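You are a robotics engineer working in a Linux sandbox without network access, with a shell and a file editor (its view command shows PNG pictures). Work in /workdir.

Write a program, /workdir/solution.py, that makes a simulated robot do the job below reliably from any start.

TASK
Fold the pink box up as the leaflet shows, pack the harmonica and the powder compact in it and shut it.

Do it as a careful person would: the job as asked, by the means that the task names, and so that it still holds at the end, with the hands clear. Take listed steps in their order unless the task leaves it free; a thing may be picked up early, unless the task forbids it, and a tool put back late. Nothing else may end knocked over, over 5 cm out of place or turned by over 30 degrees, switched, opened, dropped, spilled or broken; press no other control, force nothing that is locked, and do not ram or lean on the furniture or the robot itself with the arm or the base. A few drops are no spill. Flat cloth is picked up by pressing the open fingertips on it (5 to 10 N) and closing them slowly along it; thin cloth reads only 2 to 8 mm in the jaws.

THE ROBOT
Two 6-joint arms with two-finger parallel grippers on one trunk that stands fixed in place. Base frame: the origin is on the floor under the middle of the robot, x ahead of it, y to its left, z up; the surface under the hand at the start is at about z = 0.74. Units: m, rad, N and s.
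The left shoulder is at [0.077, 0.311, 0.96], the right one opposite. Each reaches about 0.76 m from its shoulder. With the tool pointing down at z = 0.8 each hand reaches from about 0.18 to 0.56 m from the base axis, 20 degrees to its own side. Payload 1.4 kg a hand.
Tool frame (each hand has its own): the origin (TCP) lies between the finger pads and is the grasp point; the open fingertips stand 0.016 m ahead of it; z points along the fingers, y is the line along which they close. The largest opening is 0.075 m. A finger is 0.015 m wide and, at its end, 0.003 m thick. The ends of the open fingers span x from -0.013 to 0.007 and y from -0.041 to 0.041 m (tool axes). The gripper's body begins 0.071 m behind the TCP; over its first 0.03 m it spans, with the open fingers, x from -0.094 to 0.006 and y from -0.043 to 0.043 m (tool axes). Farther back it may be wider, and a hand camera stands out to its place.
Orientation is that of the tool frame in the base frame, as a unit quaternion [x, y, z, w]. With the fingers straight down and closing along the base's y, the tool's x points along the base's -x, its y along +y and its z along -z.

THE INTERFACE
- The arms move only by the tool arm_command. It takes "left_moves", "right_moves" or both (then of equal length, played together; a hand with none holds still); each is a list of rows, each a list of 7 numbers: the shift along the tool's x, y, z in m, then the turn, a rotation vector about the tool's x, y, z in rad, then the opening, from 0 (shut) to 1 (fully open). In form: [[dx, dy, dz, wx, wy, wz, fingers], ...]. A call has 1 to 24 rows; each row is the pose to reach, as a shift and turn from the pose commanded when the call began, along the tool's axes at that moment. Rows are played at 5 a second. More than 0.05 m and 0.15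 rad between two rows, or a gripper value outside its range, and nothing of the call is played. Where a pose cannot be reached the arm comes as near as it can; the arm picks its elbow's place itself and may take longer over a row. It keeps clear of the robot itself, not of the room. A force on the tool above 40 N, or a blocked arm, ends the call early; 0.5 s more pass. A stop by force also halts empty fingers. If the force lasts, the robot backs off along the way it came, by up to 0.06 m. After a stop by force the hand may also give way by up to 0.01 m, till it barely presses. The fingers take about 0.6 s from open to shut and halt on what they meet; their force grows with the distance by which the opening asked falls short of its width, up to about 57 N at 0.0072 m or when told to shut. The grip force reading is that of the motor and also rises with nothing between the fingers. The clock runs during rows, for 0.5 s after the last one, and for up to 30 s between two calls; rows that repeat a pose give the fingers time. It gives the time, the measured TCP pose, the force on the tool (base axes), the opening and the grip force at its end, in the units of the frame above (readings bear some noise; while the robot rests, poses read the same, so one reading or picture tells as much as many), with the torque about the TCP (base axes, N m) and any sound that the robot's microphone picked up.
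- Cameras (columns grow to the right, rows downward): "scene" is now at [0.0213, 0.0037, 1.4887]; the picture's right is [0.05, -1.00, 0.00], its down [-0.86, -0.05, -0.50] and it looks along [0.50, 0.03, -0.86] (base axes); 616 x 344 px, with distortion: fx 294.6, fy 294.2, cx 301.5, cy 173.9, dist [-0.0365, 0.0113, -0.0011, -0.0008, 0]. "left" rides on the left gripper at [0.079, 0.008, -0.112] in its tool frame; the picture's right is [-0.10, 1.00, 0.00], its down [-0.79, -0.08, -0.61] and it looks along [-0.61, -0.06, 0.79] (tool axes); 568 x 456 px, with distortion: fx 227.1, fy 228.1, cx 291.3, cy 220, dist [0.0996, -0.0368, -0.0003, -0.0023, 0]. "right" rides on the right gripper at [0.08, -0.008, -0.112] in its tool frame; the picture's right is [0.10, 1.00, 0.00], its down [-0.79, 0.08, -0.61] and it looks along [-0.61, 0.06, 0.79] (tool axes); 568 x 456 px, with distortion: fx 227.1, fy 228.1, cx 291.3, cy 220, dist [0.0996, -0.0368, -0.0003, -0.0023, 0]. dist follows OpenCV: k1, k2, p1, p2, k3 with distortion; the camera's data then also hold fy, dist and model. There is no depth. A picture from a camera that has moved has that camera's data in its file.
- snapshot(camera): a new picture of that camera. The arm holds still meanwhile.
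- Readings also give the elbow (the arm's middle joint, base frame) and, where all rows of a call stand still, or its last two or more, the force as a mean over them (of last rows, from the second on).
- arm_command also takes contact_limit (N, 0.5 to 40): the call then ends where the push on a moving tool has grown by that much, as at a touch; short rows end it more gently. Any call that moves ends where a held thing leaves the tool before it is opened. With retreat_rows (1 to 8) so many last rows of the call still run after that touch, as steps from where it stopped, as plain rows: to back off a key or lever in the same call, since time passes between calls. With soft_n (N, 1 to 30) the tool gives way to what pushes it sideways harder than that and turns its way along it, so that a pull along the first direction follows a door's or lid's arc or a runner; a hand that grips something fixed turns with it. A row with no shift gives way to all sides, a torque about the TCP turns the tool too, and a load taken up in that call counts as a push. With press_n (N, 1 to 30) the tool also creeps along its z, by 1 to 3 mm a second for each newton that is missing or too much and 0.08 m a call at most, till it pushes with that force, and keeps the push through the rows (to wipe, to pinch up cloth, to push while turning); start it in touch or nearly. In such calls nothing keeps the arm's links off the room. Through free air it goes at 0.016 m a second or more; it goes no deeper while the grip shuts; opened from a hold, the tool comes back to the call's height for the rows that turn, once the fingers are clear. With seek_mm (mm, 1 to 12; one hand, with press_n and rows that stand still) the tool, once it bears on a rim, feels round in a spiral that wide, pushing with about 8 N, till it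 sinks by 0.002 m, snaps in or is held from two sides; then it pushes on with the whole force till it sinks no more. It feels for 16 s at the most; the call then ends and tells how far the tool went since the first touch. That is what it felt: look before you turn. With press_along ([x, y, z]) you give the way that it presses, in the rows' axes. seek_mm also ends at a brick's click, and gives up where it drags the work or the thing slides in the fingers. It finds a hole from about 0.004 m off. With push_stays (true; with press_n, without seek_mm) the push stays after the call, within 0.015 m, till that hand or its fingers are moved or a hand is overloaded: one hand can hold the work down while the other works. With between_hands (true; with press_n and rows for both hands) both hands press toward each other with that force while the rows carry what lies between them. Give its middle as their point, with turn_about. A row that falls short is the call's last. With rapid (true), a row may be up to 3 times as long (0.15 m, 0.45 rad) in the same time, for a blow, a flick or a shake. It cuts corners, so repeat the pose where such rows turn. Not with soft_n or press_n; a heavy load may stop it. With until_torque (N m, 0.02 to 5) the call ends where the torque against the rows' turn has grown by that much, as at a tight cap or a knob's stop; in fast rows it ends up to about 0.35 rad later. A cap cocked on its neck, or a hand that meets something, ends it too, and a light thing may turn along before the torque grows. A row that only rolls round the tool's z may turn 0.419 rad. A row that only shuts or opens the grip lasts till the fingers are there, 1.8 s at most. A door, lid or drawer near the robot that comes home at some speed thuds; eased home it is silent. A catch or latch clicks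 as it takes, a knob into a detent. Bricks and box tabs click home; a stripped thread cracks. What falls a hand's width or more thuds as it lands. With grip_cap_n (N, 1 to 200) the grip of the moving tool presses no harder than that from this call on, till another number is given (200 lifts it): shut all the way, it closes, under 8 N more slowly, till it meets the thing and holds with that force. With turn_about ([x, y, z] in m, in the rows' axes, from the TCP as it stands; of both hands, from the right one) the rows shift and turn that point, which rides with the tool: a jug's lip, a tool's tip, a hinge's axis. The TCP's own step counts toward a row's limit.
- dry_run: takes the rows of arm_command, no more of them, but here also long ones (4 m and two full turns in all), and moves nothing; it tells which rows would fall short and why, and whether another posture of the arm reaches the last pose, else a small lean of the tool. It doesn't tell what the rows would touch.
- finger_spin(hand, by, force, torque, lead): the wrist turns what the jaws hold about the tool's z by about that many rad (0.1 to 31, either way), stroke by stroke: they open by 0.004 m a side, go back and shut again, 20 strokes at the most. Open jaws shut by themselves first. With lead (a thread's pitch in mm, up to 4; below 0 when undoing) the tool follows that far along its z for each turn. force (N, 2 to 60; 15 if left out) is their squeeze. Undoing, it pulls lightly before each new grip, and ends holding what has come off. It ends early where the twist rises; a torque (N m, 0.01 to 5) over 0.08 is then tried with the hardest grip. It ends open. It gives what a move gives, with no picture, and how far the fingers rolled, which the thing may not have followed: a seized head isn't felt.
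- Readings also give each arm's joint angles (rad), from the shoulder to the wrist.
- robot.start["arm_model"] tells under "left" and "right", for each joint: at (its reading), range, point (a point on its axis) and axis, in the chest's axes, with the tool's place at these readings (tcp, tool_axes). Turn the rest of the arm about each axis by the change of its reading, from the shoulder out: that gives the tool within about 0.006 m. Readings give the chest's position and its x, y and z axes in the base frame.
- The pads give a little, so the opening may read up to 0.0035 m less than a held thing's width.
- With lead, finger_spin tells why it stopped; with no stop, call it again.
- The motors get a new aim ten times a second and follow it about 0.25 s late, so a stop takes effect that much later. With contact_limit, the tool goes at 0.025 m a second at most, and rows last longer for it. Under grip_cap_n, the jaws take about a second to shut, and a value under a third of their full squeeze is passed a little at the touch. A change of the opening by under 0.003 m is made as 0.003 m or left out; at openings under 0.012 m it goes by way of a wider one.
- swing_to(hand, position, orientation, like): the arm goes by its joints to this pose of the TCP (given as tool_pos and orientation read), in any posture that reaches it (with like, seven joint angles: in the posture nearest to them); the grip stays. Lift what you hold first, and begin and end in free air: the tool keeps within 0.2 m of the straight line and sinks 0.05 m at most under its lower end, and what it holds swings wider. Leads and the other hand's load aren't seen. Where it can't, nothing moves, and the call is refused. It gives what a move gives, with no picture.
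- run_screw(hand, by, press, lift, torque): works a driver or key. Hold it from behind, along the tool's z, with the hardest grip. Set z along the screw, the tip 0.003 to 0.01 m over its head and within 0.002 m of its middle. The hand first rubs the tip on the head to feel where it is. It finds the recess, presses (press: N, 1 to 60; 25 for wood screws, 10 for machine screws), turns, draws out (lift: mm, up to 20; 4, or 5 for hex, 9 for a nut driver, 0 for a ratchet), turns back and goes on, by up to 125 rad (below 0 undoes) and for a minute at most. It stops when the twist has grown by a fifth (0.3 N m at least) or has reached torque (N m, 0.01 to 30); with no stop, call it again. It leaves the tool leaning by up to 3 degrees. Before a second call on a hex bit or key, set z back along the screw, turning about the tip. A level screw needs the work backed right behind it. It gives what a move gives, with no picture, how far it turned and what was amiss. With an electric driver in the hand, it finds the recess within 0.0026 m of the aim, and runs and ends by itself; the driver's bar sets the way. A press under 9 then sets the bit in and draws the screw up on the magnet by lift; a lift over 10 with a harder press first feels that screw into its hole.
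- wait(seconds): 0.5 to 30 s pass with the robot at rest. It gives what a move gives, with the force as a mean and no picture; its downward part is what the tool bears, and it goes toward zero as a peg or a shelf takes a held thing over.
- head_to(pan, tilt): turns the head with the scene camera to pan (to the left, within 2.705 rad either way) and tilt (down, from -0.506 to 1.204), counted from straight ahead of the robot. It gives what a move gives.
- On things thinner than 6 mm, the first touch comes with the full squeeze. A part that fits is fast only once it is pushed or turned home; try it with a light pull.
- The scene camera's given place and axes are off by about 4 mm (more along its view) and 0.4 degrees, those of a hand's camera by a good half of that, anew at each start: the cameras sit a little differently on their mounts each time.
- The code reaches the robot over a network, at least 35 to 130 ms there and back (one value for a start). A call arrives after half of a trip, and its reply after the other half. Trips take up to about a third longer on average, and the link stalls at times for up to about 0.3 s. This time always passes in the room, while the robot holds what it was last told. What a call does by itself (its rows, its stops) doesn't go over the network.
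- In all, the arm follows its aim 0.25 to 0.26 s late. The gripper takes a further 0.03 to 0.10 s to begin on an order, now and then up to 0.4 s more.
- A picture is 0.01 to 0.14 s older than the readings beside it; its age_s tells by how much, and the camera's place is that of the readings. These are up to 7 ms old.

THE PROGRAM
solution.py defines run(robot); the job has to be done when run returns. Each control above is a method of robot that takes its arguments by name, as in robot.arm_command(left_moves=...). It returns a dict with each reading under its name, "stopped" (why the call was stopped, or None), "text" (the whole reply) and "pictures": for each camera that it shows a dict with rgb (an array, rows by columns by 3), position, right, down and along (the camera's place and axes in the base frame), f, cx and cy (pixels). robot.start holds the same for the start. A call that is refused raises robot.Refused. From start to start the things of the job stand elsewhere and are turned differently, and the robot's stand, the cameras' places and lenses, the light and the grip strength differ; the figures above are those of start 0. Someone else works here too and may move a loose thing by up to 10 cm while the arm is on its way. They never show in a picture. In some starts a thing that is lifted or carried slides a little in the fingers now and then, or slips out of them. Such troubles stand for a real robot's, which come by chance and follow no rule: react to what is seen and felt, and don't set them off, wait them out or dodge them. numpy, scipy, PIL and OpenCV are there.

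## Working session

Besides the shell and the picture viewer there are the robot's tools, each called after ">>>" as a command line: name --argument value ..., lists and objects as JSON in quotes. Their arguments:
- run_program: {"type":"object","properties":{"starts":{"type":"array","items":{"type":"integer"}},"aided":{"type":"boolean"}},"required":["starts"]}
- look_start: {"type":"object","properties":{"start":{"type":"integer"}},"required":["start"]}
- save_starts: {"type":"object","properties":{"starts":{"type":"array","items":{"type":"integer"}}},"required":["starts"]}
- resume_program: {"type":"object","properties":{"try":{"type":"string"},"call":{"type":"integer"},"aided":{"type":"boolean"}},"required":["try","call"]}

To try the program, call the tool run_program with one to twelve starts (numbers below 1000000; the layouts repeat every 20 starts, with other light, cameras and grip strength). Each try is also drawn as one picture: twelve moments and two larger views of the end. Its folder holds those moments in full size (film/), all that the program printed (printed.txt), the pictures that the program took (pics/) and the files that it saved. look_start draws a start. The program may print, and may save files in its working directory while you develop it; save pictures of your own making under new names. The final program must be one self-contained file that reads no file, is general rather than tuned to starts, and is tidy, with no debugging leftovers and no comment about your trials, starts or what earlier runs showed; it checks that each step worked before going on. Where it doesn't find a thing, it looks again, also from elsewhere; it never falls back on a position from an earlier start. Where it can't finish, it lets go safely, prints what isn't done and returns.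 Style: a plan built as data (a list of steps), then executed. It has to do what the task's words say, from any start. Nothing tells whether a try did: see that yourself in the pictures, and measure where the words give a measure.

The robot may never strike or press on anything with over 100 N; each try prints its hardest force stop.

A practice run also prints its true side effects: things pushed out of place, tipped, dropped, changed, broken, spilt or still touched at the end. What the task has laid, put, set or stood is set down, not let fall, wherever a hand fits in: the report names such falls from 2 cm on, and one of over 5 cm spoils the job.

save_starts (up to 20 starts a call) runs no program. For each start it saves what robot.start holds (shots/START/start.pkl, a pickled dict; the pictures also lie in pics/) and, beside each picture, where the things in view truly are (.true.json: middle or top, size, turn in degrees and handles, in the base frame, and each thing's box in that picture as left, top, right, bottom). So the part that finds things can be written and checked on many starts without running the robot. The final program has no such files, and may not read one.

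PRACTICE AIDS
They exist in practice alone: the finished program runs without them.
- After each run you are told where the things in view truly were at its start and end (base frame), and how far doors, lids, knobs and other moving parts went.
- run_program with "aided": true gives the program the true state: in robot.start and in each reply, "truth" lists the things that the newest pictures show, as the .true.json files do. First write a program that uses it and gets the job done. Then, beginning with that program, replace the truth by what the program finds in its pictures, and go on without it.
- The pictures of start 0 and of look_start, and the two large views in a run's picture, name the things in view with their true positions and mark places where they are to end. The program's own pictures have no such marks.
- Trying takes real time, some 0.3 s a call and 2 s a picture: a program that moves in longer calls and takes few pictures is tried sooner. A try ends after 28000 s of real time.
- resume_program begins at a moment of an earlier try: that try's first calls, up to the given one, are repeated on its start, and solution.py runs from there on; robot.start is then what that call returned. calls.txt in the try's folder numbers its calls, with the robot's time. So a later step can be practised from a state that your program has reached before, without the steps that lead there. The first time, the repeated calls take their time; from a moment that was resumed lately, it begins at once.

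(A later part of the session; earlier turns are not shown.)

```bash
cd /workdir && ls && wc -l src/*.py dev/*.py
```

```text
dev
pics
runs
shots
solution.py
src
start0
v
    44 src/a_geo.py
    78 src/b_box.py
   158 src/c_view.py
    60 src/d_arm.py
   131 src/e_belief.py
   158 src/f_hands.py
    72 src/g_job.py
   317 src/h_fold.py
   109 src/i_lid.py
    12 dev/cam.py
    26 dev/clear.py
    15 dev/col.py
    19 dev/e1.py
    35 dev/e10.py
    23 dev/e11.py
    11 dev/e2.py
    14 dev/e3.py
    18 dev/e4.py
    18 dev/e5.py
    28 dev/e6.py
    19 dev/e7.py
    19 dev/e8.py
    23 dev/e9.py
    30 dev/feas.py
    37 dev/fit0.py
    44 dev/fitcol.py
    28 dev/kin.py
    59 dev/lib0.py
    47 dev/lib1.py
    31 dev/lib2.py
    22 dev/load.py
    22 dev/mock.py
    17 dev/off.py
    17 dev/show.py
   115 dev/wrap.py
     9 dev/x1.py
     9 dev/x2.py
    31 dev/x3.py
     7 dev/x4.py
     3 dev/x5.py
     2 dev/y1.py
    34 dev/y2.py
  1971 total
```

```bash
cd /workdir && cat src/a_geo.py src/b_box.py src/f_hands.py
```

```text
import re
from dataclasses import dataclass, replace

import cv2
import numpy as np
from scipy.ndimage import gaussian_filter, map_coordinates
from scipy.spatial.transform import Rotation

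TABLE = 0.74
HANDS = ("left", "right")
SIDE = {"left": 1, "right": -1}
OTHER = {"left": "right", "right": "left"}
UP = np.array([0.0, 0.0, 1.0])


# ---------------------------------------------------------------- geometry

def unit(v):
    v = np.asarray(v, float)
    return v / np.linalg.norm(v)


def turn(axis, angle):
    """Rotation matrix about a unit axis."""
    x, y, z = axis
    k = np.array([[0, -z, y], [z, 0, -x], [-y, x, 0]])
    return np.eye(3) + np.sin(angle) * k + (1 - np.cos(angle)) * k @ k


def from_rotvec(v):
    angle = np.linalg.norm(v)
    return turn(np.asarray(v) / angle, angle) if angle > 1e-12 else np.eye(3)


def to_rotvec(R):
    return Rotation.from_matrix(R).as_rotvec()


def frame(z, y):
    """Tool axes with the fingers along z, closing as nearly along y as can be."""
    z = unit(z)
    y = unit(y - z * np.dot(y, z))
    return np.c_[np.cross(y, z), y, z]


# ---------------------------------------------------------------- the box
# Box axes, in mm: u across the box, v from the front wall to the lid, w up.

CARD = 3.0


def mirrored(half):
    return half + [(-u, v) for u, v in reversed(half)]


def rect(u0, u1, v0, v1):
    return [(u0, v0), (u1, v0), (u1, v1), (u0, v1)]


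def build_panels():
    """name -> (parent, a point on the crease, direction away from it, convex pieces)."""
    panels = {
        "base": (None, (0, 0), (0, 0), [rect(-81.5, 81.5, -76.5, 76.8)]),
        "front": ("base", (0, -76.5), (0, -1), [rect(-82.7, 82.7, -135.5, -76.5)]),
        "rim": ("front", (0, -135.5), (0, -1), [rect(-79, 79, -142.5, -135.5)]),
        "inner": ("rim", (0, -142.5), (0, -1), [mirrored([(76, -200), (79, -142.5)]),
                                                rect(28, 61, -203, -199), rect(-61, -28, -203, -199)]),
        "back": ("base", (0, 76.8), (0, 1), [rect(-81, 81, 76.8, 136.5)]),
        "lid": ("back", (0, 136.5), (0, 1), [rect(-77, 77, 136.5, 279)]),
        "flap": ("lid", (0, 279), (0, 1), [mirrored([(72.5, 279), (60.5, 330)])]),
    }
    for s, tag in ((1, "+"), (-1, "-")):
        def flip(points):
            return [[(s * u, v) for u, v in points]]
        panels["side" + tag] = ("base", (s * 81.5, 0), (s, 0), flip(rect(81.5, 140.4, -72.8, 75)))
        panels["front ear" + tag] = ("side" + tag, (s * 110, -72.8), (0, -1), flip(
            [(84.3, -72.8), (138.5, -72.8), (138.5, -112), (128, -132.8), (84.3, -132.8)]))
        panels["back ear" + tag] = ("side" + tag, (s * 110, 75), (0, 1), flip(
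            [(84.3, 75), (138.5, 75), (138.5, 113.5), (128, 134.3), (84.3, 134.3)]))
        panels["wing" + tag] = ("lid", (s * 77, 210), (s, 0), flip(
            [(77, 143.5), (87, 145.3), (96, 151), (104, 159.5), (112, 170), (128, 200.5), (128, 253), (77, 272.5)]))
    return panels


PANELS = build_panels()
CREASES = [name for name in PANELS if name != "base"]
# Dark gaps in the flat card, each with the creases that must lie flat for it to show.
GAPS = [gap for s, tag in ((1, "+"), (-1, "-")) for gap in (
    (rect(s * 26, s * 62.5, -71.7, -66.8), ()),
    (rect(s * 82.5, s * 84.5, -132.8, -73), ("side" + tag, "front")),
    (rect(s * 81, s * 84.3, 75, 134.3), ("side" + tag, "back")))]


def panel_poses(angles):
    """name -> (R, t) that take a point of the flat blank to the folded box, in box axes."""
    poses = {"base": (np.eye(3), np.zeros(3))}
    for name in CREASES:
        parent, (u, v), (du, dv), _ = PANELS[name]
        hinge = np.array([u, v, CARD / 2])
        fold = turn((dv, -du, 0), np.radians(angles[name]))
        R, t = poses[parent]
        poses[name] = (R @ fold, t + R @ (hinge - fold @ hinge))
    return poses


def edge_samples(step=5.0):
    """Points along all panel edges with their tangents, panel numbers and gap numbers."""
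    rows = []
    outlines = [(k, -1, piece, (0, CARD)) for k, name in enumerate(PANELS) for piece in PANELS[name][3]]
    outlines += [(0, g, gap, (CARD,)) for g, (gap, _) in enumerate(GAPS)]
    for panel, gap, points, levels in outlines:
        points = np.array(points, float)
        for a, b in zip(points, np.roll(points, -1, 0)):
            n = int(np.linalg.norm(b - a) / step + 0.2)
            rows += [(*(a + (b - a) * (i + 0.5) / n), w, *unit(b - a), 0, panel, gap)
                     for i in range(n) for w in levels]
    rows = np.array(rows)
    return rows[:, :3], rows[:, 3:6], rows[:, 6].astype(int), rows[:, 7].astype(int)


EDGE_POINT, EDGE_TANGENT, EDGE_PANEL, EDGE_GAP = edge_samples()


# ---------------------------------------------------------------- moving the hands

WIDE = 75.0
TIP = 16.0
# A hand that is commanded farther ahead of its place than this (m) is taken for blocked.
LONGEST_LEAD = 0.1


class Trouble(Exception):
    """A step did not work."""


@dataclass(frozen=True)
class Pose:
    """Where a hand is to be, in box axes and mm: its `point` (tool axes) is at `at` and pushes with `push` (N)."""
    at: tuple
    axes: np.ndarray
    gap: float = WIDE
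    point: tuple = (0, 0, TIP)
    push: tuple = (0, 0, 0)

    def but(self, **changes):
        return replace(self, **changes)

    def shifted(self, shift):
        return self.but(at=np.add(self.at, shift), push=(0, 0, 0))

    def toward(self, other, share):
        def mix(a, b):
            return np.multiply(a, 1 - share) + np.multiply(b, share)
        return Pose(mix(self.at, other.at), self.axes @ from_rotvec(share * to_rotvec(self.axes.T @ other.axes)),
                    mix(self.gap, other.gap), mix(self.point, other.point), mix(self.push, other.push))


class Hands:
    """Drives the arms, making up for their flaws, their softness and their joints' friction."""

    def __init__(self, robot, belief):
        self.robot, self.belief, self.arms = robot, belief, belief.arms
        self.reading = robot.start
        self.aim, self.goal, self.load, self.way, self.trim = {}, {}, {}, {}, {}
        self.opening = {hand: min(WIDE, self.gap(hand)) for hand in HANDS}
        for hand in HANDS:
            self.start_from_reading(hand)

    def read_pose(self, hand):
        return (Rotation.from_quat(self.reading[hand + "_orientation"]).as_matrix(),
                np.array(self.reading[hand + "_tool_pos"]))

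    def start_from_reading(self, hand):
        self.aim[hand], self.goal[hand] = self.read_pose(hand), self.joints(hand)
        self.load[hand], self.way[hand], self.trim[hand] = np.zeros((3, 6))

    def joints(self, hand):
        return np.array(self.reading[hand + "_joint angles"])[JOINTS]

    def gap(self, hand):
        return self.reading[hand + "_finger_gap"] * 1000

    def pose(self, hand, point=(0, 0, TIP), q=None):
        """The pose that a hand has, or has at the joint readings q."""
        R, place = self.arms[hand].pose(self.joints(hand) if q is None else q, self.belief.flaw(hand))
        B, centre = self.belief.box()
        return Pose(B.T @ ((place - centre) * 1000 + R @ point), B.T @ R, self.opening[hand], point)

    def solve(self, hand, pose, seed=None):
        """Joint readings for a pose, the joint torques of its push, and the miss in mm."""
        B, centre = self.belief.box()
        R, arm, flaw = B @ pose.axes, self.arms[hand], self.belief.flaw(hand)
        lever = R @ pose.point / 1000
        place = centre + B @ pose.at / 1000 - lever
        q, miss = arm.solve_afresh(R, place, flaw) if seed is None else arm.solve(R, place, seed, flaw)
        force = B @ pose.push
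        return q, arm.chain(q)[2].T @ np.r_[force, np.cross(lever, force)], miss * 1000

    def command(self, hand):
        """The pose to command so that a hand reaches its goal and pushes with its load."""
        arm, goal = self.arms[hand], self.goal[hand]
        lead = self.load[hand] / STIFFNESS + FRICTION_LAG * self.way[hand] + self.trim[hand]
        lead = lead * LONGEST_LEAD / max(np.linalg.norm(arm.pose(goal + lead)[1] - arm.pose(goal)[1]), LONGEST_LEAD)
        return (*arm.pose(np.clip(goal + lead, arm.low + 0.01, arm.high - 0.01)), self.opening[hand])

    def play(self, hand, path, **options):
        """Runs a path of (joint readings, joint torques, opening in mm)."""
        queue = []
        for q, load, gap in path:
            self.way[hand] = np.clip(self.way[hand] + (q - self.goal[hand]) / 0.002, -1, 1)
            self.goal[hand], self.load[hand], self.opening[hand] = q, load, float(np.clip(gap, 0, WIDE))
            queue.append(self.command(hand))
        self.send(hand, queue, **options)

    def send(self, hand, queue, **options):
        """Commands a queue of (axes, place, opening). Any stop makes both arms forget what they were told."""
        while queue:
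            R, place = last = self.aim[hand]
            part = []
            while queue and len(part) < 24:
                twist, shift = to_rotvec(last[0].T @ queue[0][0]), queue[0][1] - last[1]
                count = int(max(np.linalg.norm(shift) / 0.047, np.linalg.norm(twist) / 0.143)) + 1
                last = (last[0] @ from_rotvec(twist / count), last[1] + shift / count)
                part.append((*last, queue[0][2] if count > 1 else queue.pop(0)[2]))
            rows = [[*map(float, R.T @ (at - place)), *map(float, to_rotvec(R.T @ axes)), gap / WIDE]
                    for axes, at, gap in part]
            self.reading = self.robot.arm_command(**{hand + "_moves": rows}, **options)
            stopped = self.reading["stopped"] or "out of reach" in self.reading["text"] and "a pose is out of reach"
            self.aim[hand] = last
            if stopped and "left the tool" in stopped:
                self.aim = {each: self.read_pose(each) for each in HANDS}
                if self.load[OTHER[hand]].any():
                    self.send(OTHER[hand], [self.command(OTHER[hand])])
                row = re.search(r"row (\d+)", stopped)
                queue = part[min(int(row[1]) if row else 0, len(part) - 1):] + queue
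            elif stopped:
                for each in HANDS if self.reading["stopped"] else (hand,):
                    self.start_from_reading(each)
                raise Trouble(f"the {hand} arm was stopped: {stopped}")

    def move(self, hand, *poses, mm=25, degrees=7, rest=0, **options):
        """Goes straight from pose to pose, by at most so many mm and degrees a row, and rests for so many rows."""
        q, load, path = self.goal[hand], self.load[hand], []
        last = self.pose(hand, poses[0].point, q)
        for pose in poses:
            last = last.but(push=pose.push) if pose is poses[0] else last
            count = 1 + int(max(np.linalg.norm(np.subtract(pose.at, last.at)) / mm, abs(pose.gap - last.gap) / 20,
                                np.degrees(np.linalg.norm(to_rotvec(last.axes.T @ pose.axes))) / degrees,
                                abs(self.solve(hand, pose.but(at=last.at, axes=last.axes), q)[1] - load).max() / 2))
            before = load
            for share in np.arange(1, count + 1) / count:
                between = last.toward(pose, share)
                q, load, miss = self.solve(hand, between, q)
                if miss > 15:
                    raise Trouble(f"a pose is out of the {hand} arm's reach")
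                load = before + (load - before) * share if pose is poses[0] else load
                path.append((q, load, between.gap))
            last = pose
        self.play(hand, path + path[-1:] * rest, **options)

    def swing(self, hand, q, gap):
        """Goes by the joints, through free air."""
        count = 2 + int(abs(q - self.goal[hand]).max() / 0.11)
        self.trim[hand] = self.trim[hand] / 2
        self.play(hand, [(step, np.zeros(6), gap) for step in np.linspace(self.goal[hand], q, count + 1)[1:]])

    def travel(self, hand, pose):
        q, _, miss = self.solve(hand, pose)
        if miss > 15:
            raise Trouble(f"a pose is out of the {hand} arm's reach")
        self.swing(hand, q, pose.gap)

    def learn_trim(self, hand):
        """After a slow move through free air, lets the next moves make up for what this one missed."""
        self.trim[hand] = self.trim[hand] + 0.5 * np.clip(self.goal[hand] - self.joints(hand), -0.01, 0.01)

    def park(self, hand):
        q, _ = self.arms[hand].solve_afresh(np.diag([-1.0, 1, -1]), np.array([0.3, SIDE[hand] * 0.36, 0.99]))
        if abs(q - self.goal[hand]).max() > 0.05:
            self.swing(hand, q, self.opening[hand])
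```

```bash
cd /workdir && cat src/g_job.py src/h_fold.py
```

```text
# ---------------------------------------------------------------- looking

U, V = np.eye(3)[:2]
# Poses from which a left hand looks at the flat blank: its shift from the blank's middle (m),
# its lean away from the arm's foot and to its left, and its roll (degrees).
SURVEY = [((0.0, 0.09, 0.14), 0, 0, 0), ((0.07, 0.02, 0.07), 35, 0, 55), ((-0.03, 0.03, 0.07), 0, -30, 50),
          ((0.0, 0.0, 0.05), 0, 0, -10), ((0.03, 0.10, 0.07), 10, 25, -40), ((0.0, 0.06, 0.06), -5, -15, -70)]


def leaning(direction, degrees):
    """Points down, leant by so many degrees toward a level direction."""
    return np.sin(np.radians(degrees)) * unit(direction) - np.cos(np.radians(degrees)) * UP


class Job:
    """The robot, what it believes, and its ways to look."""

    def __init__(self, robot):
        self.robot = robot
        self.belief = Belief(robot.start)
        self.hands = Hands(robot, self.belief)

    def picture(self, camera):
        return View(self.robot.snapshot(camera=camera)["pictures"][camera])

    def look(self, camera, widest=10, guesses=({},)):
        """Updates the belief from a new picture. Returns the edge samples that it shows."""
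        self.view = self.picture(camera)
        q = None if camera == "scene" else self.hands.joints(camera)
        return self.belief.see(camera, self.view, q, widest, guesses)

    def expect(self, name, angle, sigma=3):
        self.belief.reset(FOLD[name], angle, sigma)

    def check(self, camera):
        """Looks at a box that may have slid a little."""
        self.belief.loosen(PART["box"], (0.008, 0.008, 0.05))
        return self.look(camera, 16)

    def angle(self, name):
        return self.belief.mean[FOLD[name]]


def find_box(job):
    for hand in HANDS:
        job.hands.park(hand)
    for pan, tilt in ((0, 1.1), (0.35, 1.0), (-0.35, 1.0)):
        job.hands.reading = job.robot.head_to(pan=pan, tilt=tilt)
        view = job.picture("scene")
        if job.belief.search_box(view) and len(job.belief.see("scene", view, None, 6)):
            return
    raise Trouble("the box is not to be seen")


def calibrate(job, hand):
    """Learns an arm's flaws and its camera's mount by looking at the flat blank from several sides."""
    side, views, good = SIDE[hand], [], 0
    for shift, out, across, roll in SURVEY:
        B, centre = job.belief.box()
        at = np.r_[np.clip(centre[:2], (0.33, -0.03), (0.37, 0.03)), TABLE] + np.multiply(shift, (1, side, 1))
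        ahead = unit((at - job.belief.arms[hand].points[0]) * (1, 1, 0))
        left = np.cross(UP, ahead)
        z = np.tan(np.radians(out)) * ahead + side * np.tan(np.radians(across)) * left - UP
        axes = frame(z, left) @ turn(UP, side * np.radians(roll))
        job.hands.travel(hand, Pose(B.T @ (at - centre) * 1000, B.T @ axes))
        good += len(job.look(hand, 32 if good < 2 else 16)) > 0
        views.append(job.view)
    job.belief.see_fingertips(hand, views)
    job.hands.park(hand)
    if good < 4:
        raise Trouble(f"the {hand} camera does not see the blank")

# ---------------------------------------------------------------- folding

FINGER = 3.0
BITE = 13.0


def crease_keeps(bend):
    """The angle to which a crease springs back from its sharpest bend."""
    return max(0.0, 0.57 * (bend - 12.5))


def touch_down(job, hand, pose, above=12):
    """Lowers a hand gently onto its place and then builds up the pose's push."""
    job.hands.move(hand, pose.shifted(above * UP), mm=14)
    job.hands.learn_trim(hand)
    job.hands.move(hand, pose.shifted(-UP), pose, mm=4)


def drag(job, hand, goal):
    """Slides the box to (x, y, yaw), with the open fingertips pressed on its lying back wall."""
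    grip = Pose((0, 106, CARD), frame(-UP, U), push=-9 * UP)
    for _ in range(5):
        B, centre = job.belief.box()
        shift, twist = B.T @ (np.r_[goal[:2], TABLE] - centre) * 1000, goal[2] - job.belief.mean[2]
        if np.linalg.norm(shift) < 7 and abs(twist) < 0.06:
            return
        end = grip.but(at=turn(UP, twist) @ grip.at + shift, axes=turn(UP, twist) @ grip.axes)
        pull = grip.push + 5.5 * unit(end.at - grip.at)
        job.hands.travel(hand, grip.shifted(70 * UP))
        touch_down(job, hand, grip)
        job.hands.move(hand, grip.but(push=pull), end.but(push=pull), mm=6, degrees=2, rest=1)
        reached = job.hands.pose(hand)
        job.hands.move(hand, reached.but(push=grip.push), reached, reached.shifted(70 * UP))
        job.belief.reset(PART["box"], goal, (0.015, 0.015, 0.15))
        job.look(hand, 32)
    raise Trouble("the box does not slide to where it can be worked on")


class Crease:
    """The crease of a panel whose parent lies flat, as a hand that closes its jaws along `jaws` works it."""

    def __init__(self, name, along, jaws):
        (u, v), (du, dv) = PANELS[name][1:3]
        self.name, self.out, self.jaws = name, np.array([du, dv, 0.0]), np.array(jaws, float)
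        self.hinge = np.array([u, along, CARD / 2] if du else [along, v, CARD / 2])
        self.width = max(np.dot(corner - self.hinge[:2], (du, dv)) for corner in PANELS[name][3][0])
        self.outer = np.sign(np.dot(self.jaws, self.out))

    def axes(self, tilt):
        return frame(leaning(self.out, tilt), self.jaws)

    def on_outside(self, angle, radius):
        """A point on the panel's outer face when it stands at this angle."""
        return self.hinge + radius * leaning(self.out, 90 + angle) + CARD / 2 * leaning(self.out, angle)

    def hover(self, angle=0):
        """Open jaws over the panel, from where the hand's camera sees it."""
        return self.astride(-3, WIDE, 12).shifted((45 + 0.6 * angle) * UP)

    def astride(self, tilt, gap, inset, press=0.0):
        """The inner fingertip presses on the card, so far inside the crease."""
        return Pose(self.hinge - inset * self.out + CARD / 2 * UP, self.axes(tilt), gap,
                    (0, -self.outer * (gap / 2 + FINGER), TIP), -press * UP)

    def by_edge(self, angle, press=0.0, gap=None):
        """The panel's edge lies a little way up the outer pad; the inner fingertip lies on its face."""
        slant = np.radians(min(angle, 90))
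        if gap is None:
            gap = min(WIDE, BITE / np.tan(slant) + CARD / np.sin(slant))
        return Pose(self.on_outside(angle, self.width), self.axes(max(angle - 90, 0)), gap,
                    (0, self.outer * gap / 2, TIP - BITE), -press * UP)

    def on_face(self, angle, tilt, gap, press):
        """The outer fingertip presses on the outer face of a panel that is bent over."""
        return Pose(self.on_outside(angle, self.width - BITE), self.axes(tilt), gap,
                    (0, self.outer * gap / 2, TIP), press * leaning(-self.out, 0.5 * (180 - angle)))


def pry_up(job, hand, crease):
    """Pins the card with one fingertip, grips the lying panel's edge with the other pad and tilts the hand.

    Each stroke starts from what the crease kept of the last. True once two have held."""
    gap, press, tilt, strokes = 67.5, 27, 23, 0
    inset = gap + FINGER - crease.width
    tilted = crease.astride(tilt, gap - 6, inset - 3, press)
    for _ in range(4):
        touch_down(job, hand, crease.astride(-3, WIDE, inset, press))
        job.hands.move(hand, crease.astride(-3, gap, inset, press).but(gap=gap - 9), rest=3, grip_cap_n=18)
        where(job, hand, 'grip')
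        job.hands.move(hand, tilted.but(gap=gap - 20), degrees=6)
        where(job, hand, 'tilt', tilted.point); peek(job)
        strokes += job.hands.reading[hand + "_grip_force"] > 3
        job.hands.move(hand, tilted.but(gap=WIDE, push=-12 * UP), rest=1, grip_cap_n=200)
        job.hands.move(hand, crease.astride(tilt, WIDE, inset), crease.astride(tilt / 2, WIDE, inset).shifted(12 * UP))
        if strokes == 2:
            break
    job.hands.move(hand, crease.hover())
    job.expect(crease.name, 9.5 * strokes, 3)
    return strokes == 2


def pinch_up(job, hand, crease, top):
    """Shuts the jaws on a raised panel, which stands it up, and bends it on to `top`. True if they hold it."""
    angle = job.angle(crease.name)
    touch_down(job, hand, crease.by_edge(angle, gap=WIDE).shifted(8 * crease.out), above=25)
    poses = [crease.by_edge(a, 6) for a in (angle, 30, 40, 50, 65, 90, top) if a >= angle]
    job.hands.move(hand, *[pose.but(gap=max(pose.gap - 5, 0)) for pose in poses], mm=6, degrees=5, rest=1)
    return job.hands.gap(hand) > 0.8


# How a bent panel is pressed down: its angle, the hand's tilt, the jaws' gap and the push.
PRESS_SIDE = ((136, 44, 0, 19.5), (141, 42, 14, 22), (149, 20, 26, 24.5), (157, 4, 28, 26))
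PRESS_WING = ((130, 38, 0, 8), (139, 34, 14, 9), (156, 16, 26, 10), (176, 2, 28, 18))


def press_flat(job, hand, crease, pressing):
    """Bends a raised panel over, presses it flat and lets it rise again slowly."""
    held, kept = pinch_up(job, hand, crease, pressing[0][0] - 4), 88
    for row in pressing:
        job.hands.move(hand, crease.on_face(*row), mm=6, degrees=4, rest=1)
    job.hands.move(hand, *[crease.on_face(a, 0, 28, 0) for a in (150, 132, 112, kept, kept - 14)], mm=10)
    job.hands.move(hand, job.hands.pose(hand).shifted(35 * UP), crease.hover(kept))
    job.expect(crease.name, kept if held else 10, 3 if held else 10)
    for name in CREASES:
        if held and PANELS[name][0] == crease.name:
            job.expect(name, -17)
    return held


def fold_lying(job, hand, crease, pressing):
    """Folds a panel that lies on the table: pries it up, then presses it flat so that it stays upright."""
    job.hands.travel(hand, crease.hover().shifted(60 * UP))
    job.hands.move(hand, crease.hover())
    job.check(hand)
    raised = False
    for _ in range(6):
        folded = raised and press_flat(job, hand, crease, pressing)
        raised = not raised and pry_up(job, hand, crease)
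        job.check(hand)
        if folded:
            job.hands.move(hand, job.hands.pose(hand).shifted(40 * UP))
            return
    raise Trouble(f"the {crease.name} panel does not stay up")


def lift_edge(job, hand, crease):
    """Pries a lying panel up a little, so that a finger gets under its edge."""
    job.hands.travel(hand, crease.hover().shifted(70 * UP))
    job.hands.move(hand, crease.hover())
    for _ in range(3):
        job.check(hand)
        if pry_up(job, hand, crease):
            job.check(hand)
            job.hands.move(hand, job.hands.pose(hand).shifted(50 * UP))
            return
    raise Trouble(f"the {crease.name} panel does not come off the table")


def on_panel(angles, name, spot, pointing, face, gap=0.0, press=0.0):
    """Fingertips at a spot of a panel, pointing along it, with the tool's y out of its inner (1) or outer (-1) face."""
    R, t = panel_poses(angles)[name]
    return Pose(R @ (*spot, CARD / 2) + t, R @ frame((*pointing, 0), face * UP), gap, push=-press * UP)


def back_off(pose, mm):
    return pose.shifted(-mm * pose.axes[:, 2])


def pin(job, hand, spot, axes):
    """Holds the card down on the table with the shut fingertips."""
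    pose = Pose((*spot, CARD), axes, 0, push=-22 * UP)
    job.hands.travel(hand, pose.shifted(110 * UP))
    touch_down(job, hand, pose)


def unpin(job, hand):
    pose = job.hands.pose(hand)
    job.hands.move(hand, pose, pose.shifted(110 * UP))
    job.hands.park(hand)


def fold_ear(job, hand, name, face, slant):
    """Pinches an ear from above and twists it well past its place."""
    side, (u, v), (_, dv), _ = PANELS[name]
    s, stands, splay, top = np.sign(u), job.angle(side), job.angle(name), 163

    def grip(ear, wall=88, gap=0.0):
        return on_panel({**job.belief.angles(), side: wall, name: ear}, name, (s * 123, v + dv * 38), (-s, dv * slant), face, gap)

    def around(ear):
        return grip(ear, gap=45).but(at=grip(ear, stands).at)

    job.hands.travel(hand, around(splay / 2).shifted(85 * UP))
    job.hands.move(hand, around(splay / 2).shifted(40 * UP))
    job.check(hand)
    job.hands.move(hand, around(splay / 2), mm=14)
    job.hands.move(hand, grip(0), mm=4, rest=1)
    job.hands.move(hand, *[grip(ear) for ear in np.linspace(0, top, 7)[1:]], rest=1)
    held = job.hands.gap(hand) > 0.8
    kept = crease_keeps(top)
    job.hands.move(hand, grip(110), grip(kept), around(kept), around(kept).shifted(85 * UP), mm=14)
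    if not held:
        raise Trouble(f"the {name} slipped from the jaws")
    job.expect(name, kept)
    job.check(hand)


def flatten_ear(job, hand, name):
    """Sweeps a back ear round with one finger and squeezes it against its side wall, so that it stays square."""
    side, (u, v), _, _ = PANELS[name]
    s, height = np.sign(u), 36
    root = s * (81.5 + height / np.tan(np.radians(job.angle(side))))

    def finger(inward, behind, gap, push=(0, 0)):
        return Pose((root - s * inward, v + behind, height), frame(leaning(-V, 14), U), gap, (0, -s * gap / 2, TIP),
                    (-s * push[0], push[1], 0))

    job.hands.travel(hand, finger(-32, 44, 0).shifted(90 * UP))
    job.hands.move(hand, finger(-32, 44, 0).shifted(45 * UP))
    job.check(hand)
    job.hands.move(hand, finger(-32, 44, 0), finger(-8, 44, 0), finger(10, 42, 0, (2.5, -1)), finger(32, 30, 0, (1.5, -2)),
                   finger(34, 26, 48, (1, -2.3)), finger(33, 0, 43, (0, -2.5)), finger(25, -26, 29, (0, -1.5)), mm=10)
    shut = finger(0, -28, 0).but(at=(s * 80, v - 28, height))
    job.hands.move(hand, shut, mm=4, rest=2)
    held = job.hands.gap(hand) > 4
    job.hands.move(hand, finger(16, -28, 18), finger(38, -12, 41), finger(40, 12, 48), finger(40, 12, 60).shifted(40 * UP),
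                   finger(40, -40, 60).shifted(40 * UP), finger(40, -40, 60), mm=12)
    job.hands.move(hand, finger(50, -40, 44, (2, 0)), mm=4, rest=1)
    job.hands.move(hand, finger(40, -40, 66), finger(40, -40, 66).shifted(70 * UP), mm=12)
    if not held:
        raise Trouble(f"the {name} slipped from the finger")
    job.expect(name, crease_keeps(175))
    job.expect(side, 87)
    job.check(hand)


def side_grip(job, wall, gap=0.0, press=0.0):
    return on_panel({**job.belief.angles(), "side+": wall}, "side+", (122, 30), (-1, -0.85), -1, gap, press)


def hold_side(job, hand):
    """Pinches the far side wall, as it leans, and presses the box onto the table."""
    around = side_grip(job, 87, 70)
    job.hands.travel(hand, around.shifted(90 * UP))
    job.hands.move(hand, around.shifted(40 * UP))
    job.check(hand)
    job.hands.move(hand, around, mm=14)
    job.hands.move(hand, side_grip(job, 87), rest=2)
    if job.hands.gap(hand) < 0.8:
        raise Trouble("the jaws missed the side wall")
    job.hands.move(hand, side_grip(job, 90.5, 0, 16))


def let_go(job, hand, gap=40):
    pose = job.hands.pose(hand)
    job.hands.move(hand, pose.but(gap=job.hands.opening[hand]), pose.but(gap=gap), rest=1)
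    job.hands.move(hand, pose.but(gap=gap).shifted(45 * UP), pose.but(gap=gap).shifted(90 * UP + 40 * SIDE[hand] * V))
    job.hands.park(hand)


ALONG_FRONT = -38


def raise_front(job, hand):
    """Pinches the pried inner wall and carries the front wall up by it, with little bend between the two."""
    def grip(front, bend, gap=0.0):
        angles = {**job.belief.angles(), "front": front, "rim": 0.15 * bend, "inner": 0.85 * bend}
        return on_panel(angles, "inner", (ALONG_FRONT, -200 + BITE), (0, 1), 1, gap)

    def under_edge(front, bend, gap):
        pose = grip(front, bend)
        return Pose(back_off(pose, BITE).at, slanted, gap, (0, -gap / 2 - CARD / 2, TIP - BITE - 2))

    slanted = frame(leaning(V, 42), V)
    outside = Pose((ALONG_FRONT, -210, 2), slanted, 40, (0, -20, TIP))
    job.hands.travel(hand, outside.shifted(110 * UP))
    job.hands.move(hand, outside.shifted(50 * UP))
    job.check(hand)
    touch_down(job, hand, outside)
    job.hands.move(hand, outside.shifted(19 * V), under_edge(1, 24, 30), under_edge(5, 32, 12), grip(10, 38), mm=6, rest=1)
    where(job, hand, 'pinch'); peek(job)
    job.hands.move(hand, *[grip(front, 40 - 0.25 * front) for front in (24, 38, 52, 66, 78)], mm=10, rest=1)
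    held = job.hands.gap(hand) > 0.8
    where(job, hand, 'lift'); peek(job)
    job.hands.move(hand, grip(60, 20), grip(40, 20), grip(40, 20, 36), back_off(grip(40, 20, 36), 35), mm=12)
    peek(job)
    if not held:
        raise Trouble("the jaws missed the inner wall")


def on_inner_wall(front, rim, inner, reach, tilt, gap, ahead, down):
    """The leading fingertip on the inner wall's outer face, `reach` beyond its crease, pushing ahead and down."""
    R, t = panel_poses({**dict.fromkeys(CREASES, 0), "front": front, "rim": rim, "inner": inner})["inner"]
    return Pose(R @ (ALONG_FRONT, -142.5 - reach, 0) + t, frame(leaning(V, tilt), V), gap,
                (0, gap / 2 + FINGER / 2, TIP), ahead * V - down * UP)


# The inner wall is pushed close to its crease, so that the narrow rim bends first.
ROLL = [(50, 3, 20, 19, 45, 50, 1.5, 0), (65, 3, 24, 19, 45, 50, 2, 0), (80, 4, 26, 18, 45, 44, 2.5, 0.5),
        (90, 8, 34, 16, 48, 36, 5, 4.5), (90, 22, 41, 15, 48, 30, 5, 8), (90, 48, 41, 15, 36, 25, 4, 10),
        (90, 72, 42, 16, 24, 23, 4, 10), (90, 90, 45, 20, 10, 23, 4, 8), (90, 90, 56, 32, 2, 26, 3, 5),
        (90, 90, 62, 45, 0, 30, 3, 4), (90, 90, 65, 56, 0, 32, 3, 3)]


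def roll_in(job, hand):
    """Pushes the front wall upright, rolls the inner wall in over the ears and squeezes it home."""
    start = on_inner_wall(38, 2, 18, 19, 45, 50, 0, 0)
    job.hands.move(hand, start.shifted((0, -55, 45)), start.shifted((0, -35, 0)), start.shifted((0, -8, 0)), mm=14)
    for row in ROLL:
        pose = on_inner_wall(*row)
        job.hands.move(hand, pose, mm=8)
        if row[1] > 60: where(job, hand, 'roll', pose.point); peek(job)
    home = Pose((ALONG_FRONT, -73, 9), pose.axes, 0)
    job.hands.move(hand, pose.but(push=(0, 0, 0)), home.but(gap=8), home, mm=4, rest=3); where(job, hand, 'squeeze'); peek(job)
    for name, angle in (("front", 90), ("rim", 82), ("inner", 98)):
        job.expect(name, angle, 0.5)
```

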